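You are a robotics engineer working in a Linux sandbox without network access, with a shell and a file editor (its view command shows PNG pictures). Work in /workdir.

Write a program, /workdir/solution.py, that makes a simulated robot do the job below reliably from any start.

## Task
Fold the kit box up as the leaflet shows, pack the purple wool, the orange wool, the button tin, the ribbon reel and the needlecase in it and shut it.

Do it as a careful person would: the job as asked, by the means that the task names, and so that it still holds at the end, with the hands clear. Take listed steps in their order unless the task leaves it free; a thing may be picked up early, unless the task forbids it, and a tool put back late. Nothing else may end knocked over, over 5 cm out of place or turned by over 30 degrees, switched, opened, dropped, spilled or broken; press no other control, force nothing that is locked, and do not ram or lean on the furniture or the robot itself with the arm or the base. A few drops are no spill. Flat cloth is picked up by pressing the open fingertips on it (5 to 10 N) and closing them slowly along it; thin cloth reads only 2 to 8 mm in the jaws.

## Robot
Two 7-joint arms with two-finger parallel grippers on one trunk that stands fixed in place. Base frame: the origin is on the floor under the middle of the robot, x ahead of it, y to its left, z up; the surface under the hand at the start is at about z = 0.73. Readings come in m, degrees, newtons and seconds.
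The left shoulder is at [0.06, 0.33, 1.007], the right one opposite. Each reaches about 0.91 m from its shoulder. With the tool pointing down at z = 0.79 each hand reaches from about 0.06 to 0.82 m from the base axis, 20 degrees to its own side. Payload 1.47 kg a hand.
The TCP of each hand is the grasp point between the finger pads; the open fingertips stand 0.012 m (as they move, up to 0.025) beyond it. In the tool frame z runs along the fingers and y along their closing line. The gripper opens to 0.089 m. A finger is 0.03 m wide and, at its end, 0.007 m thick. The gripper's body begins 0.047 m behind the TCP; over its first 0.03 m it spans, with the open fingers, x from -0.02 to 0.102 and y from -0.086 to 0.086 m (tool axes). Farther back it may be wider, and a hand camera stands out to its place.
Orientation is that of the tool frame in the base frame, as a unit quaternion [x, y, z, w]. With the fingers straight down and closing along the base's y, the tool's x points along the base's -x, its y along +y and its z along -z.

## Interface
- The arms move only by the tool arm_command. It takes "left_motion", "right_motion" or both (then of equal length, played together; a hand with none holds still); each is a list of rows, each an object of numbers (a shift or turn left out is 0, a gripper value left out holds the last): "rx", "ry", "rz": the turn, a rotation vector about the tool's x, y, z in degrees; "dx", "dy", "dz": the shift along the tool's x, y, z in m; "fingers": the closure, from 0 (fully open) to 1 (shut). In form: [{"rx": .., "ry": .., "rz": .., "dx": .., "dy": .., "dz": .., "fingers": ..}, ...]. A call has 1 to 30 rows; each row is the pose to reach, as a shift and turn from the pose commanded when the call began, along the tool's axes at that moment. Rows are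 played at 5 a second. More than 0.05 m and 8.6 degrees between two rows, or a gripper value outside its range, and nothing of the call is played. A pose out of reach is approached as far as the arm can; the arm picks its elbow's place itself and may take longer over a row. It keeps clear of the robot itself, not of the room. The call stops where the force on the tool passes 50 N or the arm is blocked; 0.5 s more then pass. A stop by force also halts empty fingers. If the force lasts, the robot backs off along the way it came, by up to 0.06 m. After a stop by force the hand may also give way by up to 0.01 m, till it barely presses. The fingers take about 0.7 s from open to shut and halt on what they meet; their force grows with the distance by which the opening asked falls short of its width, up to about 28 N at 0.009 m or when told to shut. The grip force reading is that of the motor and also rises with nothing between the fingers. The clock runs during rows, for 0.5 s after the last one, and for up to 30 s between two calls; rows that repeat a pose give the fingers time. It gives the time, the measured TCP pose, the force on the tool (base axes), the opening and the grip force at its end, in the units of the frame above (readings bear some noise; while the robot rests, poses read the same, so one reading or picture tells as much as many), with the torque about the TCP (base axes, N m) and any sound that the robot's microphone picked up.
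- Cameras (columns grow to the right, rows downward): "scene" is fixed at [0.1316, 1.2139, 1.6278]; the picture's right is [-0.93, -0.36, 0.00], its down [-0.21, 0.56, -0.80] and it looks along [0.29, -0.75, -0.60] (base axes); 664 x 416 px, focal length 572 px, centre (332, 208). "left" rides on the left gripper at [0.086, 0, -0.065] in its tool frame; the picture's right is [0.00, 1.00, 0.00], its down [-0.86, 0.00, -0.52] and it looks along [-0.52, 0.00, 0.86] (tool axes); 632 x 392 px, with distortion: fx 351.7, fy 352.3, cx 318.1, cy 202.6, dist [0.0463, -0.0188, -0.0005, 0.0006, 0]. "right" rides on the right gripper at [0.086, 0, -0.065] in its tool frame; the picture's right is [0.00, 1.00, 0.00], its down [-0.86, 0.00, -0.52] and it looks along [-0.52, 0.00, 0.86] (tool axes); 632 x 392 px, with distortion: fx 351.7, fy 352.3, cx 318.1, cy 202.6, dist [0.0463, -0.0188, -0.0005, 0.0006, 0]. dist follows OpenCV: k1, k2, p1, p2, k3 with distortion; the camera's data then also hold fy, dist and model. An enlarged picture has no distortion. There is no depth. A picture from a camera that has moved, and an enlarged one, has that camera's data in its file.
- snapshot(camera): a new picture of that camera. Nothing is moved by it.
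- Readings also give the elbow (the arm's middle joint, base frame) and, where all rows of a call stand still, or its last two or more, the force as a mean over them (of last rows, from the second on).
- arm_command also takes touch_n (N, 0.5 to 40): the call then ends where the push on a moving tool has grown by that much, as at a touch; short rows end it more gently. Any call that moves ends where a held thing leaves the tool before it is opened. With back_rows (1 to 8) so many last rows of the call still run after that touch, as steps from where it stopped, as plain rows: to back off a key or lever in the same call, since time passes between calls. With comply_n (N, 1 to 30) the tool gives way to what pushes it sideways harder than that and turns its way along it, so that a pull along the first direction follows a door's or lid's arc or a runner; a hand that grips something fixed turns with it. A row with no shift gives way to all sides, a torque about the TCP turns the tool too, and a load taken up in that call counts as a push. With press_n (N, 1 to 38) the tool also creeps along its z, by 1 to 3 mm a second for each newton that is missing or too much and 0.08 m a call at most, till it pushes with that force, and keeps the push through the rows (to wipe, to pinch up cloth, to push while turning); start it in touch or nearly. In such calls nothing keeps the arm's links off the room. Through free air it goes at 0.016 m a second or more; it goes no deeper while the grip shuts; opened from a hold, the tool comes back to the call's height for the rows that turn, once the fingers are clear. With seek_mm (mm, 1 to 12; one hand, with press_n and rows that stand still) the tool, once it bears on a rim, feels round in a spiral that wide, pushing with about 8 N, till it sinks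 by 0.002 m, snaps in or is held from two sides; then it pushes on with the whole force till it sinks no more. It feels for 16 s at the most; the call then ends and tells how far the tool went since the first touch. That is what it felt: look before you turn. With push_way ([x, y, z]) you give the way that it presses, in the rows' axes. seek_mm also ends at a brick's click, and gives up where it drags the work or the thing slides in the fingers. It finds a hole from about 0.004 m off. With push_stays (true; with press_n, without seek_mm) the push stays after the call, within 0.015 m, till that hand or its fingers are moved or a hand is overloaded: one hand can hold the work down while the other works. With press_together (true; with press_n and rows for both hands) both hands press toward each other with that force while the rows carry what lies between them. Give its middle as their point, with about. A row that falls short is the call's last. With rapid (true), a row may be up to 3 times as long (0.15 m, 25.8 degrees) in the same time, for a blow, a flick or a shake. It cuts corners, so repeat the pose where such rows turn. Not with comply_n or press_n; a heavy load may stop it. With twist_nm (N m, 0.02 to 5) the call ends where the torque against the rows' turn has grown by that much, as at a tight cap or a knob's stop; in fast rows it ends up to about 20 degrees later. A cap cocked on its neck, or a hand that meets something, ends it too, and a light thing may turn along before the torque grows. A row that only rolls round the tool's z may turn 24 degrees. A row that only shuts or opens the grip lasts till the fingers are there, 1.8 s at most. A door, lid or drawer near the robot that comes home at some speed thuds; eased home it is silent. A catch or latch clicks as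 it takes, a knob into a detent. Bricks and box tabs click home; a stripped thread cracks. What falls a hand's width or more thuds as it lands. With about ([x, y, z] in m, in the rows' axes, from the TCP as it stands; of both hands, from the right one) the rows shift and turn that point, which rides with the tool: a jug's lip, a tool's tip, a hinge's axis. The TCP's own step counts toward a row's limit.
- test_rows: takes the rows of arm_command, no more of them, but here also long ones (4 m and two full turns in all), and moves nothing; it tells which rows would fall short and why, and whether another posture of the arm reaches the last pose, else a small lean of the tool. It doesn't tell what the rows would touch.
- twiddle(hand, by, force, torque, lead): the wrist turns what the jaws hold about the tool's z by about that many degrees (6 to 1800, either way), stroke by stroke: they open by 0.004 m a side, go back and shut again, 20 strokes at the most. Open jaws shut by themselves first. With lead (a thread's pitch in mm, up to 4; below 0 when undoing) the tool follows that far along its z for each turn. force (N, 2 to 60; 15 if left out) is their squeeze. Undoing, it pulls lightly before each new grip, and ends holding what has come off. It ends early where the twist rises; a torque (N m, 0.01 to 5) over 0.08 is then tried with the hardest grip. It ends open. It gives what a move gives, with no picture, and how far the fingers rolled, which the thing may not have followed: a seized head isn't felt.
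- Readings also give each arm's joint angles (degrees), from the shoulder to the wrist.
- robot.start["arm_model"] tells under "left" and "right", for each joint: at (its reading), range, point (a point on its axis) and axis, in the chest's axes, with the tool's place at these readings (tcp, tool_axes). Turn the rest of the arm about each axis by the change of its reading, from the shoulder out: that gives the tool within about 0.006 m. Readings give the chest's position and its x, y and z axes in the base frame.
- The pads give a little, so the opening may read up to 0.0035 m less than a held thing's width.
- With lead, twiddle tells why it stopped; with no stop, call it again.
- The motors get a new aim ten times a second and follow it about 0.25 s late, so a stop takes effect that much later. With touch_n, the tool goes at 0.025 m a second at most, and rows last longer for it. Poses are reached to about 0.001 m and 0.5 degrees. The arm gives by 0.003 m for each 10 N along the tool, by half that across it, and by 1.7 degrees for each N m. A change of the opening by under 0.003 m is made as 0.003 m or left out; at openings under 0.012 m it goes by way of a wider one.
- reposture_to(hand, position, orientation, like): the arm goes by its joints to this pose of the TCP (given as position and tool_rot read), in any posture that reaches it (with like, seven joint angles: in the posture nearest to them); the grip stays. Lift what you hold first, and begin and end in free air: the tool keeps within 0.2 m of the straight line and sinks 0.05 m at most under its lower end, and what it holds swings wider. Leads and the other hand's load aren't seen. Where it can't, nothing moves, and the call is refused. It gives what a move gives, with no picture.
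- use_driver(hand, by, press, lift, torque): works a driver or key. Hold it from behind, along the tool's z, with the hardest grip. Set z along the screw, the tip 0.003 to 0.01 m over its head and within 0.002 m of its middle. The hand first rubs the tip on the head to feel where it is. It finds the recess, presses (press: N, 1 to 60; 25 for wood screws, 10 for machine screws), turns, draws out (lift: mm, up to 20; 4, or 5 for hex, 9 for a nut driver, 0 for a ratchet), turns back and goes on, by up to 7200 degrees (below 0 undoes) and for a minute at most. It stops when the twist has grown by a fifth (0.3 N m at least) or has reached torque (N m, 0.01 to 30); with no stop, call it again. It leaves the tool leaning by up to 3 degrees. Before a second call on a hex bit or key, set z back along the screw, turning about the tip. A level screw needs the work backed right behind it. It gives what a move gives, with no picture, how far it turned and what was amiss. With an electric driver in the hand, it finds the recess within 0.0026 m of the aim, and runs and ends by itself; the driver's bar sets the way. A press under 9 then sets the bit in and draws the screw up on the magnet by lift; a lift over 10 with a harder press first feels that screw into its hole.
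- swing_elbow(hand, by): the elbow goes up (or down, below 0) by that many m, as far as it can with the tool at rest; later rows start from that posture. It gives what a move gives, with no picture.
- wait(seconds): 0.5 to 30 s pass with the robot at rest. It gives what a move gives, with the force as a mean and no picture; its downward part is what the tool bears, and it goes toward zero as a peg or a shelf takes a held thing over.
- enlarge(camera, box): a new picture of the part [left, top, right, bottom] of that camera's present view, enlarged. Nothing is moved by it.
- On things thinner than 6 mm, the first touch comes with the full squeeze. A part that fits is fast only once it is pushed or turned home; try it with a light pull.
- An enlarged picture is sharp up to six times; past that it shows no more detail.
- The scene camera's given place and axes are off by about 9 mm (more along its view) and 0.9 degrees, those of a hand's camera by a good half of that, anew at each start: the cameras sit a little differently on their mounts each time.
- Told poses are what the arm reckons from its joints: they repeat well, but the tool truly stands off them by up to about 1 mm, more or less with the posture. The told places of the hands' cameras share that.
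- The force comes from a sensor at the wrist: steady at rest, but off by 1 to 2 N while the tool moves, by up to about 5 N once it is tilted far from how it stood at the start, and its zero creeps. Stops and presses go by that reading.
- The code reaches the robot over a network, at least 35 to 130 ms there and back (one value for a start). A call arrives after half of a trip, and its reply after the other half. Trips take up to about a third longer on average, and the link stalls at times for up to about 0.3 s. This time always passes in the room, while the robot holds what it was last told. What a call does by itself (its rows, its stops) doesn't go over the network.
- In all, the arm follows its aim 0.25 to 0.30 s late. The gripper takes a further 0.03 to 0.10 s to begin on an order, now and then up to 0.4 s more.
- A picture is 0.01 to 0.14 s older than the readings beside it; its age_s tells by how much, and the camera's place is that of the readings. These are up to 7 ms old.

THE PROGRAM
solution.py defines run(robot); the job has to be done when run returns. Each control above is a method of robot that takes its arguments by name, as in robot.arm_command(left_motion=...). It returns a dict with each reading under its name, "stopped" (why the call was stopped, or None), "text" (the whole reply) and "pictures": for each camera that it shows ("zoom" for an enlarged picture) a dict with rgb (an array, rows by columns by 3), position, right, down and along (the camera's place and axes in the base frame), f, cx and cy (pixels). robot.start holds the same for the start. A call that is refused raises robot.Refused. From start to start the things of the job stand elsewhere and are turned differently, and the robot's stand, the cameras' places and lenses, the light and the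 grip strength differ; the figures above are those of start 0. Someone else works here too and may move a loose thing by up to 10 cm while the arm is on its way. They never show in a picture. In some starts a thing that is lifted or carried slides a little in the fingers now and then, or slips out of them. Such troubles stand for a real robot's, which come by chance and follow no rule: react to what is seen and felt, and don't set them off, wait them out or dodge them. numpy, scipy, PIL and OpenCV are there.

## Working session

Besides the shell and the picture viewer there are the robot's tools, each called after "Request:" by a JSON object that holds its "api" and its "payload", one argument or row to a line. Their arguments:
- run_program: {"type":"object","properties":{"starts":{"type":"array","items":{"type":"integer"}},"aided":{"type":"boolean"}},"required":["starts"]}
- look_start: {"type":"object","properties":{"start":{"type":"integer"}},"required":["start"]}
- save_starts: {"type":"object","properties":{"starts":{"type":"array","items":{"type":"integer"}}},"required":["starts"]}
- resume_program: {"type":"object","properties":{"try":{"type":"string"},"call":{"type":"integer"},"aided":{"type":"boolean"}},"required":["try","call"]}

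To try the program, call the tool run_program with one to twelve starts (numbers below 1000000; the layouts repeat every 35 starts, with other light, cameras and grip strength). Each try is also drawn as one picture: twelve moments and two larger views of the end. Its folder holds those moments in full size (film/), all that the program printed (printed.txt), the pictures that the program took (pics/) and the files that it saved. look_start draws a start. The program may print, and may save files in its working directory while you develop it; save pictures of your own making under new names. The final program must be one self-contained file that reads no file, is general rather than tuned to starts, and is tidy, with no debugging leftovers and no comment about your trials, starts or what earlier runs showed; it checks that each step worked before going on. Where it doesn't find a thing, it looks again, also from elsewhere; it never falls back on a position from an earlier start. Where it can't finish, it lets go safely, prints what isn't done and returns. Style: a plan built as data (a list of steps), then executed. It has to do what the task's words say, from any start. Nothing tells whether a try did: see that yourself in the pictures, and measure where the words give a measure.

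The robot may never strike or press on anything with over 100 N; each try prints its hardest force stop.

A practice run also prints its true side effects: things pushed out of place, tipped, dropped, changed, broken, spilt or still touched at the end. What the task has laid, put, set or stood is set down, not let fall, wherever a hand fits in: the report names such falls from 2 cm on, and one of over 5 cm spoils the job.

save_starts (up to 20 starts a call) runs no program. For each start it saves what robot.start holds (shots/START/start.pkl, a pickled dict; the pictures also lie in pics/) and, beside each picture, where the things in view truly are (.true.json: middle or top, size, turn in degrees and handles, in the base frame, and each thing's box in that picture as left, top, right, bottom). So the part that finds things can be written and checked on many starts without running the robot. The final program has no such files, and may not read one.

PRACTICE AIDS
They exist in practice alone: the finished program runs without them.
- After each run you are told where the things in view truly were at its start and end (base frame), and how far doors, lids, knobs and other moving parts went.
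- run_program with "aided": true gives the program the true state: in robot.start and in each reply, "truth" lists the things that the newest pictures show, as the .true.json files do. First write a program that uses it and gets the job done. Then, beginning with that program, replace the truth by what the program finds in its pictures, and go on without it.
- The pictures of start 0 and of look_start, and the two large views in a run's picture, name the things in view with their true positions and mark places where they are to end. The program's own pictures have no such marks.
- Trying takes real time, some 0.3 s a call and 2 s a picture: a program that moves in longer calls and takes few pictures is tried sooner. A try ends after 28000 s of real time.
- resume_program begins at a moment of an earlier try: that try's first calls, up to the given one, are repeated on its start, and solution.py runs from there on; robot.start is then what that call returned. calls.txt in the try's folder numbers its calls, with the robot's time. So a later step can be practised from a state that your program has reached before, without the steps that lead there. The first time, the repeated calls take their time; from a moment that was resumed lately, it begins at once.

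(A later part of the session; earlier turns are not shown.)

```bash
cd /workdir && python3 fin.py 129 && cat fin.py
```

```text
import sys,glob
from PIL import Image, ImageDraw
ds=sorted(glob.glob(f'/workdir/runs/{sys.argv[1]}*'))
W,H=400,248
cols=4; n=len(ds)*2
M=Image.new('RGB',(W*cols,H*((n+cols-1)//cols)))
k=0
for d in ds:
    ps=sorted(glob.glob(d+'/pics/*.png'),key=lambda p:int(p.split('/')[-1].split('_')[0]))
    for p in ps[-2:]:
        im=Image.open(p).convert('RGB').crop((76,30,556,328)).resize((W,H))
        ImageDraw.Draw(im).text((4,4),d.split('_')[-1]+' '+p.split('/')[-1],fill=(255,255,0))
        M.paste(im,(W*(k%cols),H*(k//cols))); k+=1
M.save('/workdir/pics/fin.png')
```

View /workdir/pics/fin.png

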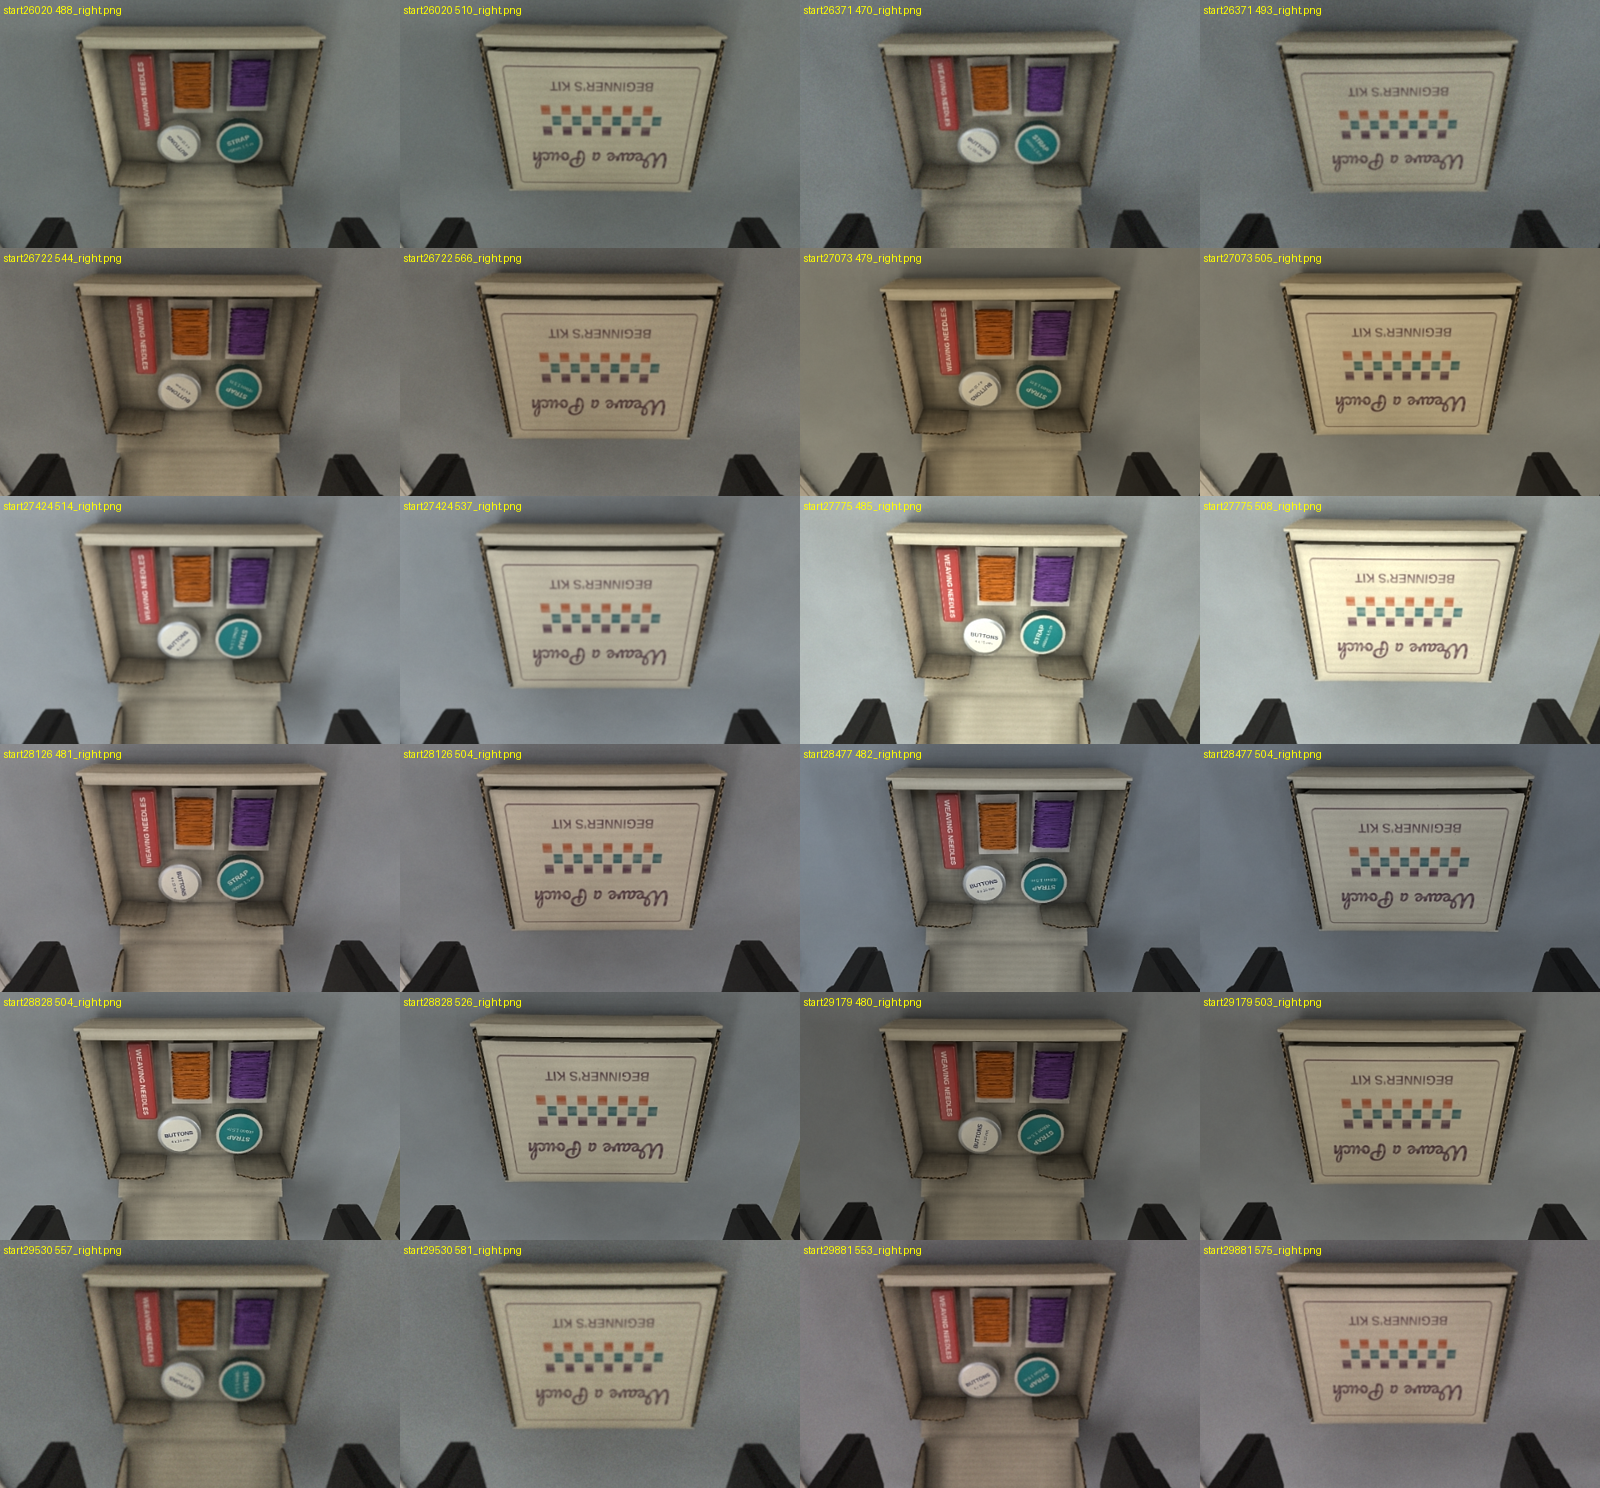

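Request:
{"api": "run_program", "payload": {
  "starts": [30022,30373,30724,31075,31426,31777,32128,32479,32830,33181,33532]
}}

```text
start 30022: the program ran to its end; ended at 875 s after 480 calls; force stops 0; side effects: none; picture: runs/130_start30022/film.png
truly, at the start (base frame, m): kit box middle [0.579, 0.219, 0.731], turned 31.0 degrees; purple wool middle [0.545, -0.046, 0.739], turned -3.0 degrees; kit box inside top [0.578, 0.22, 0.733], turned 31.0 degrees; orange wool middle [0.622, -0.204, 0.739], turned -143.0 degrees; button tin middle [0.397, 0.021, 0.739], turned -130.0 degrees; ribbon reel middle [0.702, -0.047, 0.738], turned -148.0 degrees; needlecase middle [0.606, -0.11, 0.738], turned -23.0 degrees; kit box left back ear middle [0.423, 0.243, 0.731], turned to 0.0 degrees (shut 90.0, open 0.0); kit box left side middle [0.475, 0.156, 0.731], turned to 0.0 degrees (shut 90.0, open 0.0); kit box left lid wing middle [0.381, 0.334, 0.731], turned to 0.0 degrees (shut 90.0, open 0.0); kit box back wall middle [0.527, 0.305, 0.731], turned to -0.0 degrees (shut 90.0, open 0.0); kit box left front ear middle [0.528, 0.068, 0.731], turned to -0.0 degrees (shut 90.0, open 0.0); kit box lid middle [0.477, 0.388, 0.731], turned to 0.0 degrees (shut 90.0, open 0.0); kit box front wall middle [0.631, 0.132, 0.731], turned to -0.0 degrees (shut 90.0, open 0.0); kit box wall top middle [0.645, 0.108, 0.731], turned to -0.0 degrees (shut 90.0, open 0.0); kit box lid flap middle [0.43, 0.466, 0.731], turned to 0.0 degrees (shut 90.0, open 0.0)
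truly, at the end (base frame, m): kit box middle [0.481, 0.164, 0.731], turned -4.0 degrees; purple wool middle [0.432, 0.137, 0.742], turned -94.0 degrees; kit box inside top [0.481, 0.165, 0.733], turned -4.0 degrees; ribbon reel middle [0.44, 0.202, 0.741], turned -16.0 degrees; needlecase middle [0.536, 0.141, 0.741], turned -94.0 degrees; kit box left back ear middle [0.417, 0.242, 0.756], turned to 89.4 degrees (shut 90.0, open 0.0); kit box back wall middle [0.486, 0.241, 0.756], turned to 87.4 degrees (shut 90.0, open 0.0); kit box left lid wing middle [0.389, 0.174, 0.762], turned to 89.2 degrees (shut 90.0, open 0.0); kit box lid middle [0.482, 0.171, 0.781], turned to 92.5 degrees (shut 90.0, open 0.0); kit box left side middle [0.385, 0.17, 0.756], turned to 89.9 degrees (shut 90.0, open 0.0); kit box right back ear middle [0.555, 0.232, 0.756], turned to 89.4 degrees (shut 90.0, open 0.0); kit box wall top middle [0.476, 0.09, 0.781], turned to 88.6 degrees (shut 90.0, open 0.0); kit box front wall middle [0.476, 0.087, 0.756], turned to 89.4 degrees (shut 90.0, open 0.0); kit box left front ear middle [0.409, 0.095, 0.756], turned to 89.6 degrees (shut 90.0, open 0.0); kit box inner wall middle [0.477, 0.094, 0.757], turned to 90.6 degrees (shut 90.0, open 0.0); kit box lid flap middle [0.477, 0.099, 0.76], turned to 87.1 degrees (shut 90.0, open 0.0)
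truly, parts that move: kit box left back ear turns from 90 (shut) to 0 (open) degrees: 0 at the start, -78.9 to 150.1 on the way, 89.4 at the end; kit box left side turns from 90 (shut) to 0 (open) degrees: 0 at the start, 0 to 161.6 on the way, 89.9 at the end; kit box left lid wing turns from 90 (shut) to 0 (open) degrees: 0 at the start, 0 to 172 on the way, 89.2 at the end; kit box back wall turns from 90 (shut) to 0 (open) degrees: -0 at the start, -0 to 90.5 on the way, 87.4 at the end; kit box left front ear turns from 90 (shut) to 0 (open) degrees: -0 at the start, -78.9 to 152.8 on the way, 89.6 at the end; kit box lid turns from 90 (shut) to 0 (open) degrees: 0 at the start, -2.8 to 92.5 on the way, 92.5 at the end; kit box front wall turns from 90 (shut) to 0 (open) degrees: -0 at the start, -0 to 90.6 on the way, 89.4 at the end; kit box wall top turns from 90 (shut) to 0 (open) degrees: -0 at the start, -0.1 to 98.5 on the way, 88.6 at the end
pack the ribbon reel: the ribbon reel is not in the grip
The box is folded, packed and shut.

start 30373: the program ran to its end; ended at 867 s after 456 calls; force stops 0; side effects: none; picture: runs/130_start30373/film.png
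truly, at the start (base frame, m): kit box middle [0.594, 0.217, 0.731], turned 13.0 degrees; purple wool middle [0.625, -0.236, 0.739], turned -47.0 degrees; kit box inside top [0.593, 0.218, 0.733], turned 13.0 degrees; orange wool middle [0.497, -0.06, 0.739], turned 86.0 degrees; button tin middle [0.52, -0.182, 0.739], turned 99.0 degrees; ribbon reel middle [0.725, -0.184, 0.738], turned -45.0 degrees; needlecase middle [0.809, -0.18, 0.738], turned 82.0 degrees; kit box left side middle [0.476, 0.189, 0.731], turned to 0.0 degrees (shut 90.0, open 0.0); kit box left front ear middle [0.499, 0.09, 0.731], turned to -0.0 degrees (shut 90.0, open 0.0); kit box left back ear middle [0.453, 0.288, 0.731], turned to 0.0 degrees (shut 90.0, open 0.0); kit box front wall middle [0.616, 0.118, 0.731], turned to -0.0 degrees (shut 90.0, open 0.0); kit box wall top middle [0.623, 0.091, 0.731], turned to -0.0 degrees (shut 90.0, open 0.0); kit box inner wall middle [0.629, 0.064, 0.731], turned to -0.0 degrees (shut 90.0, open 0.0); kit box back wall middle [0.571, 0.315, 0.731], turned to -0.0 degrees (shut 90.0, open 0.0); kit box left lid wing middle [0.441, 0.387, 0.731], turned to 0.0 degrees (shut 90.0, open 0.0); kit box lid middle [0.55, 0.409, 0.731], turned to 0.0 degrees (shut 90.0, open 0.0)
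truly, at the end (base frame, m): kit box middle [0.477, 0.164, 0.731], turned -3.0 degrees; kit box inside top [0.478, 0.166, 0.733], turned -3.0 degrees; kit box left back ear middle [0.412, 0.241, 0.756], turned to 89.4 degrees (shut 90.0, open 0.0); kit box back wall middle [0.481, 0.242, 0.756], turned to 87.5 degrees (shut 90.0, open 0.0); kit box left lid wing middle [0.386, 0.173, 0.761], turned to 89.5 degrees (shut 90.0, open 0.0); kit box lid middle [0.478, 0.171, 0.78], turned to 93.3 degrees (shut 90.0, open 0.0); kit box left side middle [0.381, 0.169, 0.756], turned to 90.2 degrees (shut 90.0, open 0.0); kit box right back ear middle [0.55, 0.234, 0.756], turned to 89.4 degrees (shut 90.0, open 0.0); kit box wall top middle [0.474, 0.091, 0.781], turned to 89.0 degrees (shut 90.0, open 0.0); kit box front wall middle [0.474, 0.087, 0.756], turned to 89.4 degrees (shut 90.0, open 0.0); kit box left front ear middle [0.407, 0.094, 0.756], turned to 89.6 degrees (shut 90.0, open 0.0); kit box inner wall middle [0.474, 0.095, 0.757], turned to 90.1 degrees (shut 90.0, open 0.0); kit box lid flap middle [0.474, 0.099, 0.758], turned to 86.4 degrees (shut 90.0, open 0.0); kit box right front ear middle [0.541, 0.087, 0.756], turned to 89.6 degrees (shut 90.0, open 0.0); kit box right lid wing middle [0.57, 0.164, 0.761], turned to 89.4 degrees (shut 90.0, open 0.0); kit box right side middle [0.574, 0.159, 0.756], turned to 89.9 degrees (shut 90.0, open 0.0)
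truly, parts that move: kit box left side turns from 90 (shut) to 0 (open) degrees: 0 at the start, 0 to 161.6 on the way, 90.2 at the end; kit box left front ear turns from 90 (shut) to 0 (open) degrees: -0 at the start, -78.9 to 150 on the way, 89.6 at the end; kit box left back ear turns from 90 (shut) to 0 (open) degrees: 0 at the start, -78.9 to 153 on the way, 89.4 at the end; kit box front wall turns from 90 (shut) to 0 (open) degrees: -0 at the start, -0 to 90.6 on the way, 89.4 at the end; kit box wall top turns from 90 (shut) to 0 (open) degrees: -0 at the start, -0 to 98.4 on the way, 89 at the end; kit box inner wall turns from 90 (shut) to 0 (open) degrees: -0 at the start, -0 to 109.4 on the way, 90.1 at the end; kit box back wall turns from 90 (shut) to 0 (open) degrees: -0 at the start, -0.1 to 90.5 on the way, 87.5 at the end; kit box left lid wing turns from 90 (shut) to 0 (open) degrees: 0 at the start, 0 to 172 on the way, 89.5 at the end
The box is folded, packed and shut.

start 30724: the program ran to its end; ended at 852 s after 468 calls; force stops 0; side effects: none; picture: runs/130_start30724/film.png
truly, at the start (base frame, m): kit box middle [0.629, 0.279, 0.731], turned 50.0 degrees; purple wool middle [0.614, 0.053, 0.739], turned 176.0 degrees; kit box inside top [0.627, 0.281, 0.733], turned 50.0 degrees; orange wool middle [0.532, -0.011, 0.739], turned -171.0 degrees; button tin middle [0.663, -0.11, 0.739], turned -169.0 degrees; ribbon reel middle [0.774, -0.018, 0.738], turned 151.0 degrees; needlecase middle [0.677, -0.029, 0.738], turned 15.0 degrees; kit box left lid wing middle [0.404, 0.324, 0.731], turned to 0.0 degrees (shut 90.0, open 0.0); kit box left back ear middle [0.474, 0.252, 0.731], turned to 0.0 degrees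 (shut 90.0, open 0.0); kit box lid middle [0.478, 0.407, 0.731], turned to 0.0 degrees (shut 90.0, open 0.0); kit box left side middle [0.55, 0.187, 0.731], turned to 0.0 degrees (shut 90.0, open 0.0); kit box back wall middle [0.551, 0.345, 0.731], turned to -0.0 degrees (shut 90.0, open 0.0); kit box lid flap middle [0.408, 0.466, 0.731], turned to 0.0 degrees (shut 90.0, open 0.0); kit box right lid wing middle [0.547, 0.493, 0.731], turned to 0.0 degrees (shut 90.0, open 0.0); kit box left front ear middle [0.629, 0.121, 0.731], turned to -0.0 degrees (shut 90.0, open 0.0)
truly, at the end (base frame, m): kit box middle [0.481, 0.164, 0.731], turned -3.0 degrees; kit box inside top [0.482, 0.166, 0.733], turned -3.0 degrees; orange wool middle [0.487, 0.137, 0.742], turned 87.0 degrees; button tin middle [0.507, 0.202, 0.742], turned 77.0 degrees; ribbon reel middle [0.441, 0.205, 0.741], turned 35.0 degrees; needlecase middle [0.535, 0.141, 0.741], turned -94.0 degrees; kit box left back ear middle [0.417, 0.241, 0.756], turned to 89.4 degrees (shut 90.0, open 0.0); kit box back wall middle [0.486, 0.242, 0.756], turned to 87.5 degrees (shut 90.0, open 0.0); kit box left lid wing middle [0.39, 0.174, 0.76], turned to 89.1 degrees (shut 90.0, open 0.0); kit box lid middle [0.482, 0.171, 0.779], turned to 93.5 degrees (shut 90.0, open 0.0); kit box left side middle [0.385, 0.17, 0.756], turned to 89.9 degrees (shut 90.0, open 0.0); kit box right back ear middle [0.554, 0.233, 0.756], turned to 89.5 degrees (shut 90.0, open 0.0); kit box wall top middle [0.477, 0.091, 0.781], turned to 88.5 degrees (shut 90.0, open 0.0); kit box front wall middle [0.477, 0.087, 0.756], turned to 89.4 degrees (shut 90.0, open 0.0); kit box left front ear middle [0.41, 0.095, 0.756],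 turned to 89.6 degrees (shut 90.0, open 0.0); kit box inner wall middle [0.477, 0.094, 0.757], turned to 90.7 degrees (shut 90.0, open 0.0)
truly, parts that move: kit box left lid wing turns from 90 (shut) to 0 (open) degrees: 0 at the start, 0 to 172 on the way, 89.1 at the end; kit box left back ear turns from 90 (shut) to 0 (open) degrees: 0 at the start, -78.8 to 149.7 on the way, 89.4 at the end; kit box lid turns from 90 (shut) to 0 (open) degrees: 0 at the start, -3.3 to 93.5 on the way, 93.5 at the end; kit box left side turns from 90 (shut) to 0 (open) degrees: 0 at the start, 0 to 161.8 on the way, 89.9 at the end; kit box back wall turns from 90 (shut) to 0 (open) degrees: -0 at the start, -0 to 90.5 on the way, 87.5 at the end; kit box lid flap turns from 90 (shut) to 0 (open) degrees: 0 at the start, -1.3 to 114 on the way, 86.2 at the end; kit box right lid wing turns from 90 (shut) to 0 (open) degrees: 0 at the start, 0 to 172 on the way, 89 at the end; kit box left front ear turns from 90 (shut) to 0 (open) degrees: -0 at the start, -78.9 to 152.1 on the way, 89.6 at the end
The box is folded, packed and shut.

start 31075: the program ran to its end; ended at 933 s after 482 calls; force stops 0; side effects: none; picture: runs/130_start31075/film.png
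truly, at the start (base frame, m): kit box middle [0.628, 0.341, 0.731], turned 18.0 degrees; purple wool middle [0.495, 0.123, 0.739], turned 26.0 degrees; kit box inside top [0.628, 0.342, 0.733], turned 18.0 degrees; orange wool middle [0.67, 0.028, 0.739], turned 109.0 degrees; button tin middle [0.538, -0.004, 0.739], turned 9.0 degrees; ribbon reel middle [0.785, 0.03, 0.738], turned -176.0 degrees; needlecase middle [0.702, -0.064, 0.738], turned 65.0 degrees; kit box left side middle [0.513, 0.304, 0.731], turned to 0.0 degrees (shut 90.0, open 0.0); kit box left front ear middle [0.544, 0.206, 0.731], turned to -0.0 degrees (shut 90.0, open 0.0); kit box left back ear middle [0.482, 0.4, 0.731], turned to 0.0 degrees (shut 90.0, open 0.0); kit box front wall middle [0.659, 0.244, 0.731], turned to -0.0 degrees (shut 90.0, open 0.0); kit box left lid wing middle [0.462, 0.498, 0.731], turned to 0.0 degrees (shut 90.0, open 0.0); kit box wall top middle [0.668, 0.218, 0.731], turned to -0.0 degrees (shut 90.0, open 0.0); kit box back wall middle [0.597, 0.437, 0.731], turned to -0.0 degrees (shut 90.0, open 0.0); kit box inner wall middle [0.676, 0.192, 0.731], turned to -0.0 degrees (shut 90.0, open 0.0)
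truly, at the end (base frame, m): kit box middle [0.478, 0.165, 0.731], turned -4.0 degrees; kit box inside top [0.478, 0.166, 0.733], turned -4.0 degrees; orange wool middle [0.485, 0.138, 0.742], turned 87.0 degrees; button tin middle [0.504, 0.203, 0.742], turned -120.0 degrees; ribbon reel middle [0.438, 0.206, 0.741], turned 64.0 degrees; needlecase middle [0.533, 0.142, 0.741], turned -93.0 degrees; kit box left back ear middle [0.414, 0.242, 0.756], turned to 89.4 degrees (shut 90.0, open 0.0); kit box back wall middle [0.483, 0.242, 0.756], turned to 87.4 degrees (shut 90.0, open 0.0); kit box left lid wing middle [0.386, 0.175, 0.761], turned to 89.6 degrees (shut 90.0, open 0.0); kit box lid middle [0.478, 0.172, 0.78], turned to 92.8 degrees (shut 90.0, open 0.0); kit box left side middle [0.381, 0.171, 0.756], turned to 89.9 degrees (shut 90.0, open 0.0); kit box right back ear middle [0.551, 0.234, 0.756], turned to 89.4 degrees (shut 90.0, open 0.0); kit box wall top middle [0.473, 0.091, 0.781], turned to 88.4 degrees (shut 90.0, open 0.0); kit box front wall middle [0.473, 0.088, 0.756], turned to 89.4 degrees (shut 90.0, open 0.0); kit box left front ear middle [0.406, 0.096, 0.756], turned to 89.6 degrees (shut 90.0, open 0.0); kit box inner wall middle [0.473, 0.095, 0.757], turned to 90.7 degrees (shut 90.0, open 0.0)
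truly, parts that move: kit box left side turns from 90 (shut) to 0 (open) degrees: 0 at the start, 0 to 161.7 on the way, 89.9 at the end; kit box left front ear turns from 90 (shut) to 0 (open) degrees: -0 at the start, -78.9 to 151.5 on the way, 89.6 at the end; kit box left back ear turns from 90 (shut) to 0 (open) degrees: 0 at the start, -78.9 to 150.6 on the way, 89.4 at the end; kit box front wall turns from 90 (shut) to 0 (open) degrees: -0 at the start, -0 to 90.6 on the way, 89.4 at the end; kit box left lid wing turns from 90 (shut) to 0 (open) degrees: 0 at the start, 0 to 172 on the way, 89.6 at the end; kit box wall top turns from 90 (shut) to 0 (open) degrees: -0 at the start, -0 to 98.7 on the way, 88.4 at the end; kit box back wall turns from 90 (shut) to 0 (open) degrees: -0 at the start, -0.1 to 90.5 on the way, 87.4 at the end; kit box inner wall turns from 90 (shut) to 0 (open) degrees: -0 at the start, -0 to 109.5 on the way, 90.7 at the end
The box is folded, packed and shut.

start 31426: the program ran to its end; ended at 918 s after 514 calls; force stops 0; side effects: none; picture: runs/130_start31426/film.png
truly, at the start (base frame, m): kit box middle [0.542, 0.173, 0.731], turned -9.0 degrees; purple wool middle [0.663, -0.231, 0.739], turned -154.0 degrees; kit box inside top [0.542, 0.175, 0.733], turned -9.0 degrees; orange wool middle [0.558, -0.1, 0.739], turned 34.0 degrees; button tin middle [0.712, -0.144, 0.739], turned 148.0 degrees; ribbon reel middle [0.898, -0.157, 0.738], turned 34.0 degrees; needlecase middle [0.406, -0.138, 0.738], turned -177.0 degrees; kit box left front ear middle [0.406, 0.091, 0.731], turned to -0.0 degrees (shut 90.0, open 0.0); kit box left side middle [0.422, 0.192, 0.731], turned to 0.0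 degrees (shut 90.0, open 0.0); kit box front wall middle [0.526, 0.073, 0.731], turned to -0.0 degrees (shut 90.0, open 0.0); kit box wall top middle [0.522, 0.046, 0.731], turned to -0.0 degrees (shut 90.0, open 0.0); kit box inner wall middle [0.517, 0.019, 0.731], turned to -0.0 degrees (shut 90.0, open 0.0); kit box left back ear middle [0.438, 0.291, 0.731], turned to 0.0 degrees (shut 90.0, open 0.0); kit box back wall middle [0.557, 0.273, 0.731], turned to -0.0 degrees (shut 90.0, open 0.0); kit box right front ear middle [0.645, 0.053, 0.731], turned to -0.0 degrees (shut 90.0, open 0.0); kit box right side middle [0.661, 0.154, 0.731], turned to 0.0 degrees (shut 90.0, open 0.0)
truly, at the end (base frame, m): kit box middle [0.484, 0.17, 0.731], turned -2.0 degrees; kit box inside top [0.484, 0.171, 0.733], turned -2.0 degrees; orange wool middle [0.493, 0.141, 0.742], turned -92.0 degrees; kit box left back ear middle [0.418, 0.246, 0.756], turned to 89.4 degrees (shut 90.0, open 0.0); kit box back wall middle [0.487, 0.247, 0.756], turned to 87.5 degrees (shut 90.0, open 0.0); kit box left lid wing middle [0.392, 0.178, 0.76], turned to 89.1 degrees (shut 90.0, open 0.0); kit box lid middle [0.485, 0.177, 0.779], turned to 93.7 degrees (shut 90.0, open 0.0); kit box left side middle [0.388, 0.173, 0.756], turned to 89.9 degrees (shut 90.0, open 0.0); kit box right back ear middle [0.556, 0.24, 0.756], turned to 89.4 degrees (shut 90.0, open 0.0); kit box wall top middle [0.482, 0.096, 0.78], turned to 90.7 degrees (shut 90.0, open 0.0); kit box left front ear middle [0.414, 0.099, 0.756], turned to 89.6 degrees (shut 90.0, open 0.0); kit box front wall middle [0.481, 0.093, 0.756], turned to 89.4 degrees (shut 90.0, open 0.0); heddle block middle [0.5, 0.69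, 0.75], turned -90.0 degrees; kit box inner wall middle [0.482, 0.1, 0.756], turned to 88.5 degrees (shut 90.0, open 0.0); kit box lid flap middle [0.482, 0.104, 0.757], turned to 86.0 degrees (shut 90.0, open 0.0); kit box right lid wing middle [0.577, 0.17, 0.76], turned to 89.0 degrees (shut 90.0, open 0.0)
truly, parts that move: kit box left front ear turns from 90 (shut) to 0 (open) degrees: -0 at the start, -78.9 to 151.4 on the way, 89.6 at the end; kit box left side turns from 90 (shut) to 0 (open) degrees: 0 at the start, 0 to 161.6 on the way, 89.9 at the end; kit box front wall turns from 90 (shut) to 0 (open) degrees: -0 at the start, -0.2 to 90.6 on the way, 89.4 at the end; kit box wall top turns from 90 (shut) to 0 (open) degrees: -0 at the start, -0 to 97.9 on the way, 90.7 at the end; kit box inner wall turns from 90 (shut) to 0 (open) degrees: -0 at the start, -0 to 109.5 on the way, 88.5 at the end; kit box left back ear turns from 90 (shut) to 0 (open) degrees: 0 at the start, -78.9 to 154.5 on the way, 89.4 at the end; kit box back wall turns from 90 (shut) to 0 (open) degrees: -0 at the start, -0 to 90.5 on the way, 87.5 at the end; kit box right front ear turns from 90 (shut) to 0 (open) degrees: -0 at the start, -78.9 to 154.3 on the way, 89.6 at the end
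pack the ribbon reel: the ribbon reel is not in the grip
pack the ribbon reel: the fingers met something beside the ribbon reel
pack the ribbon reel: the fingers met something beside the ribbon reel
pack the ribbon reel: a pose is out of reach
The box is folded, packed and shut.

start 31777: the program ran to its end; ended at 934 s after 508 calls; force stops 0; side effects: none; picture: runs/130_start31777/film.png
truly, at the start (base frame, m): kit box middle [0.505, 0.195, 0.731], turned 65.0 degrees; purple wool middle [0.507, -0.111, 0.739], turned 56.0 degrees; kit box inside top [0.503, 0.196, 0.733], turned 65.0 degrees; orange wool middle [0.688, -0.152, 0.739], turned -70.0 degrees; button tin middle [0.805, -0.117, 0.739], turned 71.0 degrees; ribbon reel middle [0.737, 0.036, 0.738], turned 70.0 degrees; needlecase middle [0.49, -0.205, 0.738], turned -34.0 degrees; kit box back wall middle [0.413, 0.238, 0.731], turned to -0.0 degrees (shut 90.0, open 0.0); kit box left front ear middle [0.548, 0.043, 0.731], turned to -0.0 degrees (shut 90.0, open 0.0); kit box right back ear middle [0.464, 0.347, 0.731], turned to 0.0 degrees (shut 90.0, open 0.0); kit box right side middle [0.556, 0.305, 0.731], turned to 0.0 degrees (shut 90.0, open 0.0); kit box lid middle [0.326, 0.278, 0.731], turned to -0.0 degrees (shut 90.0, open 0.0); kit box left back ear middle [0.363, 0.127, 0.731], turned to 0.0 degrees (shut 90.0, open 0.0); kit box left side middle [0.454, 0.085, 0.731], turned to 0.0 degrees (shut 90.0, open 0.0); kit box front wall middle [0.597, 0.153, 0.731], turned to -0.0 degrees (shut 90.0, open 0.0); kit box right lid wing middle [0.369, 0.379, 0.731], turned to 0.0 degrees (shut 90.0, open 0.0)
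truly, at the end (base frame, m): kit box middle [0.468, 0.164, 0.731], turned -4.0 degrees; purple wool middle [0.42, 0.141, 0.742], turned -94.0 degrees; kit box inside top [0.468, 0.165, 0.733], turned -4.0 degrees; button tin middle [0.494, 0.203, 0.742], turned -102.0 degrees; ribbon reel middle [0.428, 0.204, 0.741], turned -52.0 degrees; kit box left back ear middle [0.404, 0.241, 0.756], turned to 89.4 degrees (shut 90.0, open 0.0); kit box back wall middle [0.473, 0.241, 0.756], turned to 87.4 degrees (shut 90.0, open 0.0); kit box left lid wing middle [0.377, 0.174, 0.762], turned to 89.5 degrees (shut 90.0, open 0.0); kit box lid middle [0.469, 0.171, 0.781], turned to 92.4 degrees (shut 90.0, open 0.0); kit box right back ear middle [0.542, 0.233, 0.756], turned to 89.4 degrees (shut 90.0, open 0.0); kit box left side middle [0.372, 0.17, 0.756], turned to 89.8 degrees (shut 90.0, open 0.0); kit box wall top middle [0.464, 0.09, 0.781], turned to 89.3 degrees (shut 90.0, open 0.0); kit box front wall middle [0.463, 0.087, 0.756], turned to 89.4 degrees (shut 90.0, open 0.0); kit box left front ear middle [0.396, 0.095, 0.756], turned to 89.6 degrees (shut 90.0, open 0.0); kit box inner wall middle [0.464, 0.094, 0.757], turned to 89.9 degrees (shut 90.0, open 0.0); kit box lid flap middle [0.464, 0.099, 0.761], turned to 87.2 degrees (shut 90.0, open 0.0)
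truly, parts that move: kit box back wall turns from 90 (shut) to 0 (open) degrees: -0 at the start, -0 to 90.5 on the way, 87.4 at the end; kit box left front ear turns from 90 (shut) to 0 (open) degrees: -0 at the start, -78.9 to 151.8 on the way, 89.6 at the end; kit box right back ear turns from 90 (shut) to 0 (open) degrees: 0 at the start, -78.9 to 154 on the way, 89.4 at the end; kit box right side turns from 90 (shut) to 0 (open) degrees: 0 at the start, -0.1 to 161.5 on the way, 89.9 at the end; kit box lid turns from 90 (shut) to 0 (open) degrees: -0 at the start, -2.5 to 92.4 on the way, 92.4 at the end; kit box left back ear turns from 90 (shut) to 0 (open) degrees: 0 at the start, -78.9 to 149.8 on the way, 89.4 at the end; kit box left side turns from 90 (shut) to 0 (open) degrees: 0 at the start, 0 to 161.7 on the way, 89.8 at the end; kit box front wall turns from 90 (shut) to 0 (open) degrees: -0 at the start, -0 to 90.6 on the way, 89.4 at the end
fold the left wing: the crease stands at -6 degrees
pack the button tin: the button tin is not in the grip
The box is folded, packed and shut.

start 32128: the program ran to its end; ended at 890 s after 471 calls; force stops 0; side effects: none; picture: runs/130_start32128/film.png
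truly, at the start (base frame, m): kit box middle [0.571, 0.225, 0.731], turned 9.0 degrees; purple wool middle [0.679, -0.169, 0.739], turned 37.0 degrees; kit box inside top [0.571, 0.226, 0.733], turned 9.0 degrees; orange wool middle [0.647, -0.02, 0.739], turned -81.0 degrees; button tin middle [0.6, -0.177, 0.739], turned -7.0 degrees; ribbon reel middle [0.886, -0.066, 0.738], turned 176.0 degrees; needlecase middle [0.448, 0.019, 0.738], turned 146.0 degrees; kit box left side middle [0.451, 0.205, 0.731], turned to 0.0 degrees (shut 90.0, open 0.0); kit box left front ear middle [0.468, 0.104, 0.731], turned to -0.0 degrees (shut 90.0, open 0.0); kit box left back ear middle [0.435, 0.304, 0.731], turned to 0.0 degrees (shut 90.0, open 0.0); kit box front wall middle [0.588, 0.125, 0.731], turned to -0.0 degrees (shut 90.0, open 0.0); kit box wall top middle [0.592, 0.097, 0.731], turned to -0.0 degrees (shut 90.0, open 0.0); kit box inner wall middle [0.597, 0.07, 0.731], turned to -0.0 degrees (shut 90.0, open 0.0); kit box back wall middle [0.554, 0.324, 0.731], turned to -0.0 degrees (shut 90.0, open 0.0); kit box left lid wing middle [0.429, 0.404, 0.731], turned to 0.0 degrees (shut 90.0, open 0.0); kit box right side middle [0.69, 0.245, 0.731], turned to 0.0 degrees (shut 90.0, open 0.0)
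truly, at the end (base frame, m): kit box middle [0.478, 0.164, 0.731], turned -4.0 degrees; kit box inside top [0.478, 0.166, 0.733], turned -4.0 degrees; orange wool middle [0.486, 0.135, 0.742], turned -93.0 degrees; ribbon reel middle [0.438, 0.205, 0.741], turned 65.0 degrees; kit box left back ear middle [0.414, 0.242, 0.756], turned to 89.4 degrees (shut 90.0, open 0.0); kit box back wall middle [0.483, 0.242, 0.756], turned to 87.5 degrees (shut 90.0, open 0.0); kit box left lid wing middle [0.386, 0.175, 0.76], turned to 89.5 degrees (shut 90.0, open 0.0); kit box lid middle [0.478, 0.171, 0.779], turned to 93.7 degrees (shut 90.0, open 0.0); kit box left side middle [0.382, 0.171, 0.756], turned to 89.9 degrees (shut 90.0, open 0.0); kit box right back ear middle [0.552, 0.233, 0.756], turned to 89.4 degrees (shut 90.0, open 0.0); kit box wall top middle [0.473, 0.091, 0.781], turned to 87.9 degrees (shut 90.0, open 0.0); kit box front wall middle [0.473, 0.087, 0.756], turned to 89.4 degrees (shut 90.0, open 0.0); kit box left front ear middle [0.406, 0.095, 0.756], turned to 89.6 degrees (shut 90.0, open 0.0); kit box inner wall middle [0.473, 0.095, 0.757], turned to 91.2 degrees (shut 90.0, open 0.0); kit box lid flap middle [0.473, 0.099, 0.757], turned to 86.0 degrees (shut 90.0, open 0.0); kit box right front ear middle [0.54, 0.086, 0.756], turned to 89.6 degrees (shut 90.0, open 0.0)
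truly, parts that move: kit box left side turns from 90 (shut) to 0 (open) degrees: 0 at the start, 0 to 161.7 on the way, 89.9 at the end; kit box left front ear turns from 90 (shut) to 0 (open) degrees: -0 at the start, -78.8 to 150.1 on the way, 89.6 at the end; kit box left back ear turns from 90 (shut) to 0 (open) degrees: 0 at the start, -78.9 to 152.7 on the way, 89.4 at the end; kit box front wall turns from 90 (shut) to 0 (open) degrees: -0 at the start, -0 to 90.6 on the way, 89.4 at the end; kit box wall top turns from 90 (shut) to 0 (open) degrees: -0 at the start, -0 to 98.6 on the way, 87.9 at the end; kit box inner wall turns from 90 (shut) to 0 (open) degrees: -0 at the start, -0 to 109.1 on the way, 91.2 at the end; kit box back wall turns from 90 (shut) to 0 (open) degrees: -0 at the start, -0 to 90.5 on the way, 87.5 at the end; kit box left lid wing turns from 90 (shut) to 0 (open) degrees: 0 at the start, 0 to 172 on the way, 89.5 at the end
The box is folded, packed and shut.

start 32479: the program ran to its end; ended at 856 s after 462 calls; force stops 0; side effects: none; picture: runs/130_start32479/film.png
truly, at the start (base frame, m): kit box middle [0.585, 0.143, 0.731], turned 19.0 degrees; purple wool middle [0.649, -0.204, 0.739], turned 59.0 degrees; kit box inside top [0.584, 0.145, 0.733], turned 19.0 degrees; orange wool middle [0.498, -0.12, 0.739], turned -36.0 degrees; button tin middle [0.751, -0.153, 0.739], turned -39.0 degrees; ribbon reel middle [0.593, -0.116, 0.738], turned 74.0 degrees; needlecase middle [0.815, -0.002, 0.738], turned -62.0 degrees; kit box left back ear middle [0.438, 0.199, 0.731], turned to 0.0 degrees (shut 90.0, open 0.0); kit box left side middle [0.47, 0.104, 0.731], turned to 0.0 degrees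 (shut 90.0, open 0.0); kit box back wall middle [0.552, 0.239, 0.731], turned to -0.0 degrees (shut 90.0, open 0.0); kit box left lid wing middle [0.415, 0.297, 0.731], turned to 0.0 degrees (shut 90.0, open 0.0); kit box lid middle [0.521, 0.33, 0.731], turned to 0.0 degrees (shut 90.0, open 0.0); kit box left front ear middle [0.503, 0.007, 0.731], turned to -0.0 degrees (shut 90.0, open 0.0); kit box front wall middle [0.617, 0.047, 0.731], turned to -0.0 degrees (shut 90.0, open 0.0); kit box right back ear middle [0.667, 0.277, 0.731], turned to 0.0 degrees (shut 90.0, open 0.0); kit box lid flap middle [0.492, 0.416, 0.731], turned to 0.0 degrees (shut 90.0, open 0.0)
truly, at the end (base frame, m): kit box middle [0.476, 0.167, 0.731], turned -4.0 degrees; kit box inside top [0.476, 0.168, 0.733], turned -4.0 degrees; ribbon reel middle [0.436, 0.206, 0.741], turned -42.0 degrees; needlecase middle [0.53, 0.143, 0.741], turned -94.0 degrees; kit box left back ear middle [0.412, 0.245, 0.756], turned to 89.4 degrees (shut 90.0, open 0.0); kit box back wall middle [0.481, 0.244, 0.756], turned to 87.4 degrees (shut 90.0, open 0.0); kit box left lid wing middle [0.385, 0.177, 0.762], turned to 89.6 degrees (shut 90.0, open 0.0); kit box lid middle [0.477, 0.174, 0.781], turned to 92.3 degrees (shut 90.0, open 0.0); kit box left side middle [0.38, 0.173, 0.756], turned to 89.8 degrees (shut 90.0, open 0.0); kit box right back ear middle [0.55, 0.236, 0.756], turned to 89.4 degrees (shut 90.0, open 0.0); kit box wall top middle [0.471, 0.093, 0.781], turned to 89.0 degrees (shut 90.0, open 0.0); kit box front wall middle [0.471, 0.09, 0.756], turned to 89.4 degrees (shut 90.0, open 0.0); kit box left front ear middle [0.404, 0.098, 0.756], turned to 89.6 degrees (shut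 90.0, open 0.0); kit box inner wall middle [0.472, 0.097, 0.757], turned to 90.2 degrees (shut 90.0, open 0.0); kit box lid flap middle [0.472, 0.102, 0.761], turned to 87.3 degrees (shut 90.0, open 0.0); kit box right front ear middle [0.539, 0.089, 0.756], turned to 89.6 degrees (shut 90.0, open 0.0)
truly, parts that move: kit box left back ear turns from 90 (shut) to 0 (open) degrees: 0 at the start, -78.9 to 150 on the way, 89.4 at the end; kit box left side turns from 90 (shut) to 0 (open) degrees: 0 at the start, 0 to 161.6 on the way, 89.8 at the end; kit box back wall turns from 90 (shut) to 0 (open) degrees: -0 at the start, -0.1 to 90.5 on the way, 87.4 at the end; kit box left lid wing turns from 90 (shut) to 0 (open) degrees: 0 at the start, 0 to 172 on the way, 89.6 at the end; kit box lid turns from 90 (shut) to 0 (open) degrees: 0 at the start, -4.7 to 92.3 on the way, 92.3 at the end; kit box left front ear turns from 90 (shut) to 0 (open) degrees: -0 at the start, -78.9 to 153.4 on the way, 89.6 at the end; kit box front wall turns from 90 (shut) to 0 (open) degrees: -0 at the start, -0.1 to 90.6 on the way, 89.4 at the end; kit box right back ear turns from 90 (shut) to 0 (open) degrees: 0 at the start, -78.9 to 151.7 on the way, 89.4 at the end
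The box is folded, packed and shut.

start 32830: the program ran to its end; ended at 956 s after 512 calls; force stops 0; side effects: none; picture: runs/130_start32830/film.png
truly, at the start (base frame, m): kit box middle [0.49, 0.285, 0.731], turned -51.0 degrees; purple wool middle [0.818, -0.112, 0.739], turned 170.0 degrees; kit box inside top [0.492, 0.286, 0.733], turned -51.0 degrees; orange wool middle [0.544, 0.045, 0.739], turned -166.0 degrees; button tin middle [0.778, 0.006, 0.739], turned -100.0 degrees; ribbon reel middle [0.631, 0.019, 0.738], turned 132.0 degrees; needlecase middle [0.426, 0.045, 0.738], turned -86.0 degrees; kit box front wall middle [0.411, 0.221, 0.731], turned to -0.0 degrees (shut 90.0, open 0.0); kit box wall top middle [0.39, 0.204, 0.731], turned to -0.0 degrees (shut 90.0, open 0.0); kit box inner wall middle [0.368, 0.187, 0.731], turned to -0.0 degrees (shut 90.0, open 0.0); kit box left front ear middle [0.335, 0.315, 0.731], turned to -0.0 degrees (shut 90.0, open 0.0); kit box left side middle [0.414, 0.379, 0.731], turned to 0.0 degrees (shut 90.0, open 0.0); kit box right front ear middle [0.486, 0.126, 0.731], turned to -0.0 degrees (shut 90.0, open 0.0); kit box right side middle [0.566, 0.19, 0.731], turned to 0.0 degrees (shut 90.0, open 0.0); kit box back wall middle [0.569, 0.348, 0.731], turned to -0.0 degrees (shut 90.0, open 0.0); kit box left back ear middle [0.493, 0.442, 0.731], turned to 0.0 degrees (shut 90.0, open 0.0)
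truly, at the end (base frame, m): kit box middle [0.474, 0.167, 0.731], turned -5.0 degrees; kit box inside top [0.475, 0.169, 0.733], turned -5.0 degrees; orange wool middle [0.479, 0.139, 0.742], turned 86.0 degrees; button tin middle [0.502, 0.206, 0.742], turned 140.0 degrees; ribbon reel middle [0.436, 0.208, 0.741], turned 5.0 degrees; kit box left back ear middle [0.412, 0.246, 0.756], turned to 89.4 degrees (shut 90.0, open 0.0); kit box back wall middle [0.481, 0.244, 0.756], turned to 87.5 degrees (shut 90.0, open 0.0); kit box left lid wing middle [0.383, 0.179, 0.761], turned to 89.3 degrees (shut 90.0, open 0.0); kit box lid middle [0.475, 0.174, 0.779], turned to 93.4 degrees (shut 90.0, open 0.0); kit box left side middle [0.378, 0.175, 0.756], turned to 89.9 degrees (shut 90.0, open 0.0); kit box right back ear middle [0.55, 0.234, 0.756], turned to 89.4 degrees (shut 90.0, open 0.0); kit box wall top middle [0.468, 0.094, 0.781], turned to 89.2 degrees (shut 90.0, open 0.0); kit box front wall middle [0.468, 0.091, 0.756], turned to 89.4 degrees (shut 90.0, open 0.0); kit box left front ear middle [0.401, 0.1, 0.756], turned to 89.6 degrees (shut 90.0, open 0.0); kit box inner wall middle [0.468, 0.098, 0.757], turned to 89.9 degrees (shut 90.0, open 0.0); kit box lid flap middle [0.469, 0.102, 0.758], turned to 86.2 degrees (shut 90.0, open 0.0)
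truly, parts that move: kit box front wall turns from 90 (shut) to 0 (open) degrees: -0 at the start, -0 to 90.6 on the way, 89.4 at the end; kit box wall top turns from 90 (shut) to 0 (open) degrees: -0 at the start, -0.1 to 98.7 on the way, 89.2 at the end; kit box inner wall turns from 90 (shut) to 0 (open) degrees: -0 at the start, -0 to 109.3 on the way, 89.9 at the end; kit box left front ear turns from 90 (shut) to 0 (open) degrees: -0 at the start, -78.9 to 152.9 on the way, 89.6 at the end; kit box left side turns from 90 (shut) to 0 (open) degrees: 0 at the start, 0 to 161.6 on the way, 89.9 at the end; kit box right front ear turns from 90 (shut) to 0 (open) degrees: -0 at the start, -78.9 to 152.1 on the way, 89.6 at the end; kit box right side turns from 90 (shut) to 0 (open) degrees: 0 at the start, -0.2 to 161.5 on the way, 90 at the end; kit box back wall turns from 90 (shut) to 0 (open) degrees: -0 at the start, -0 to 90.5 on the way, 87.5 at the end
make room for folding: the orange wool is not in the grip
The box is folded, packed and shut.

start 33181: the program ran to its end; ended at 868 s after 450 calls; force stops 0; side effects: none; picture: runs/130_start33181/film.png
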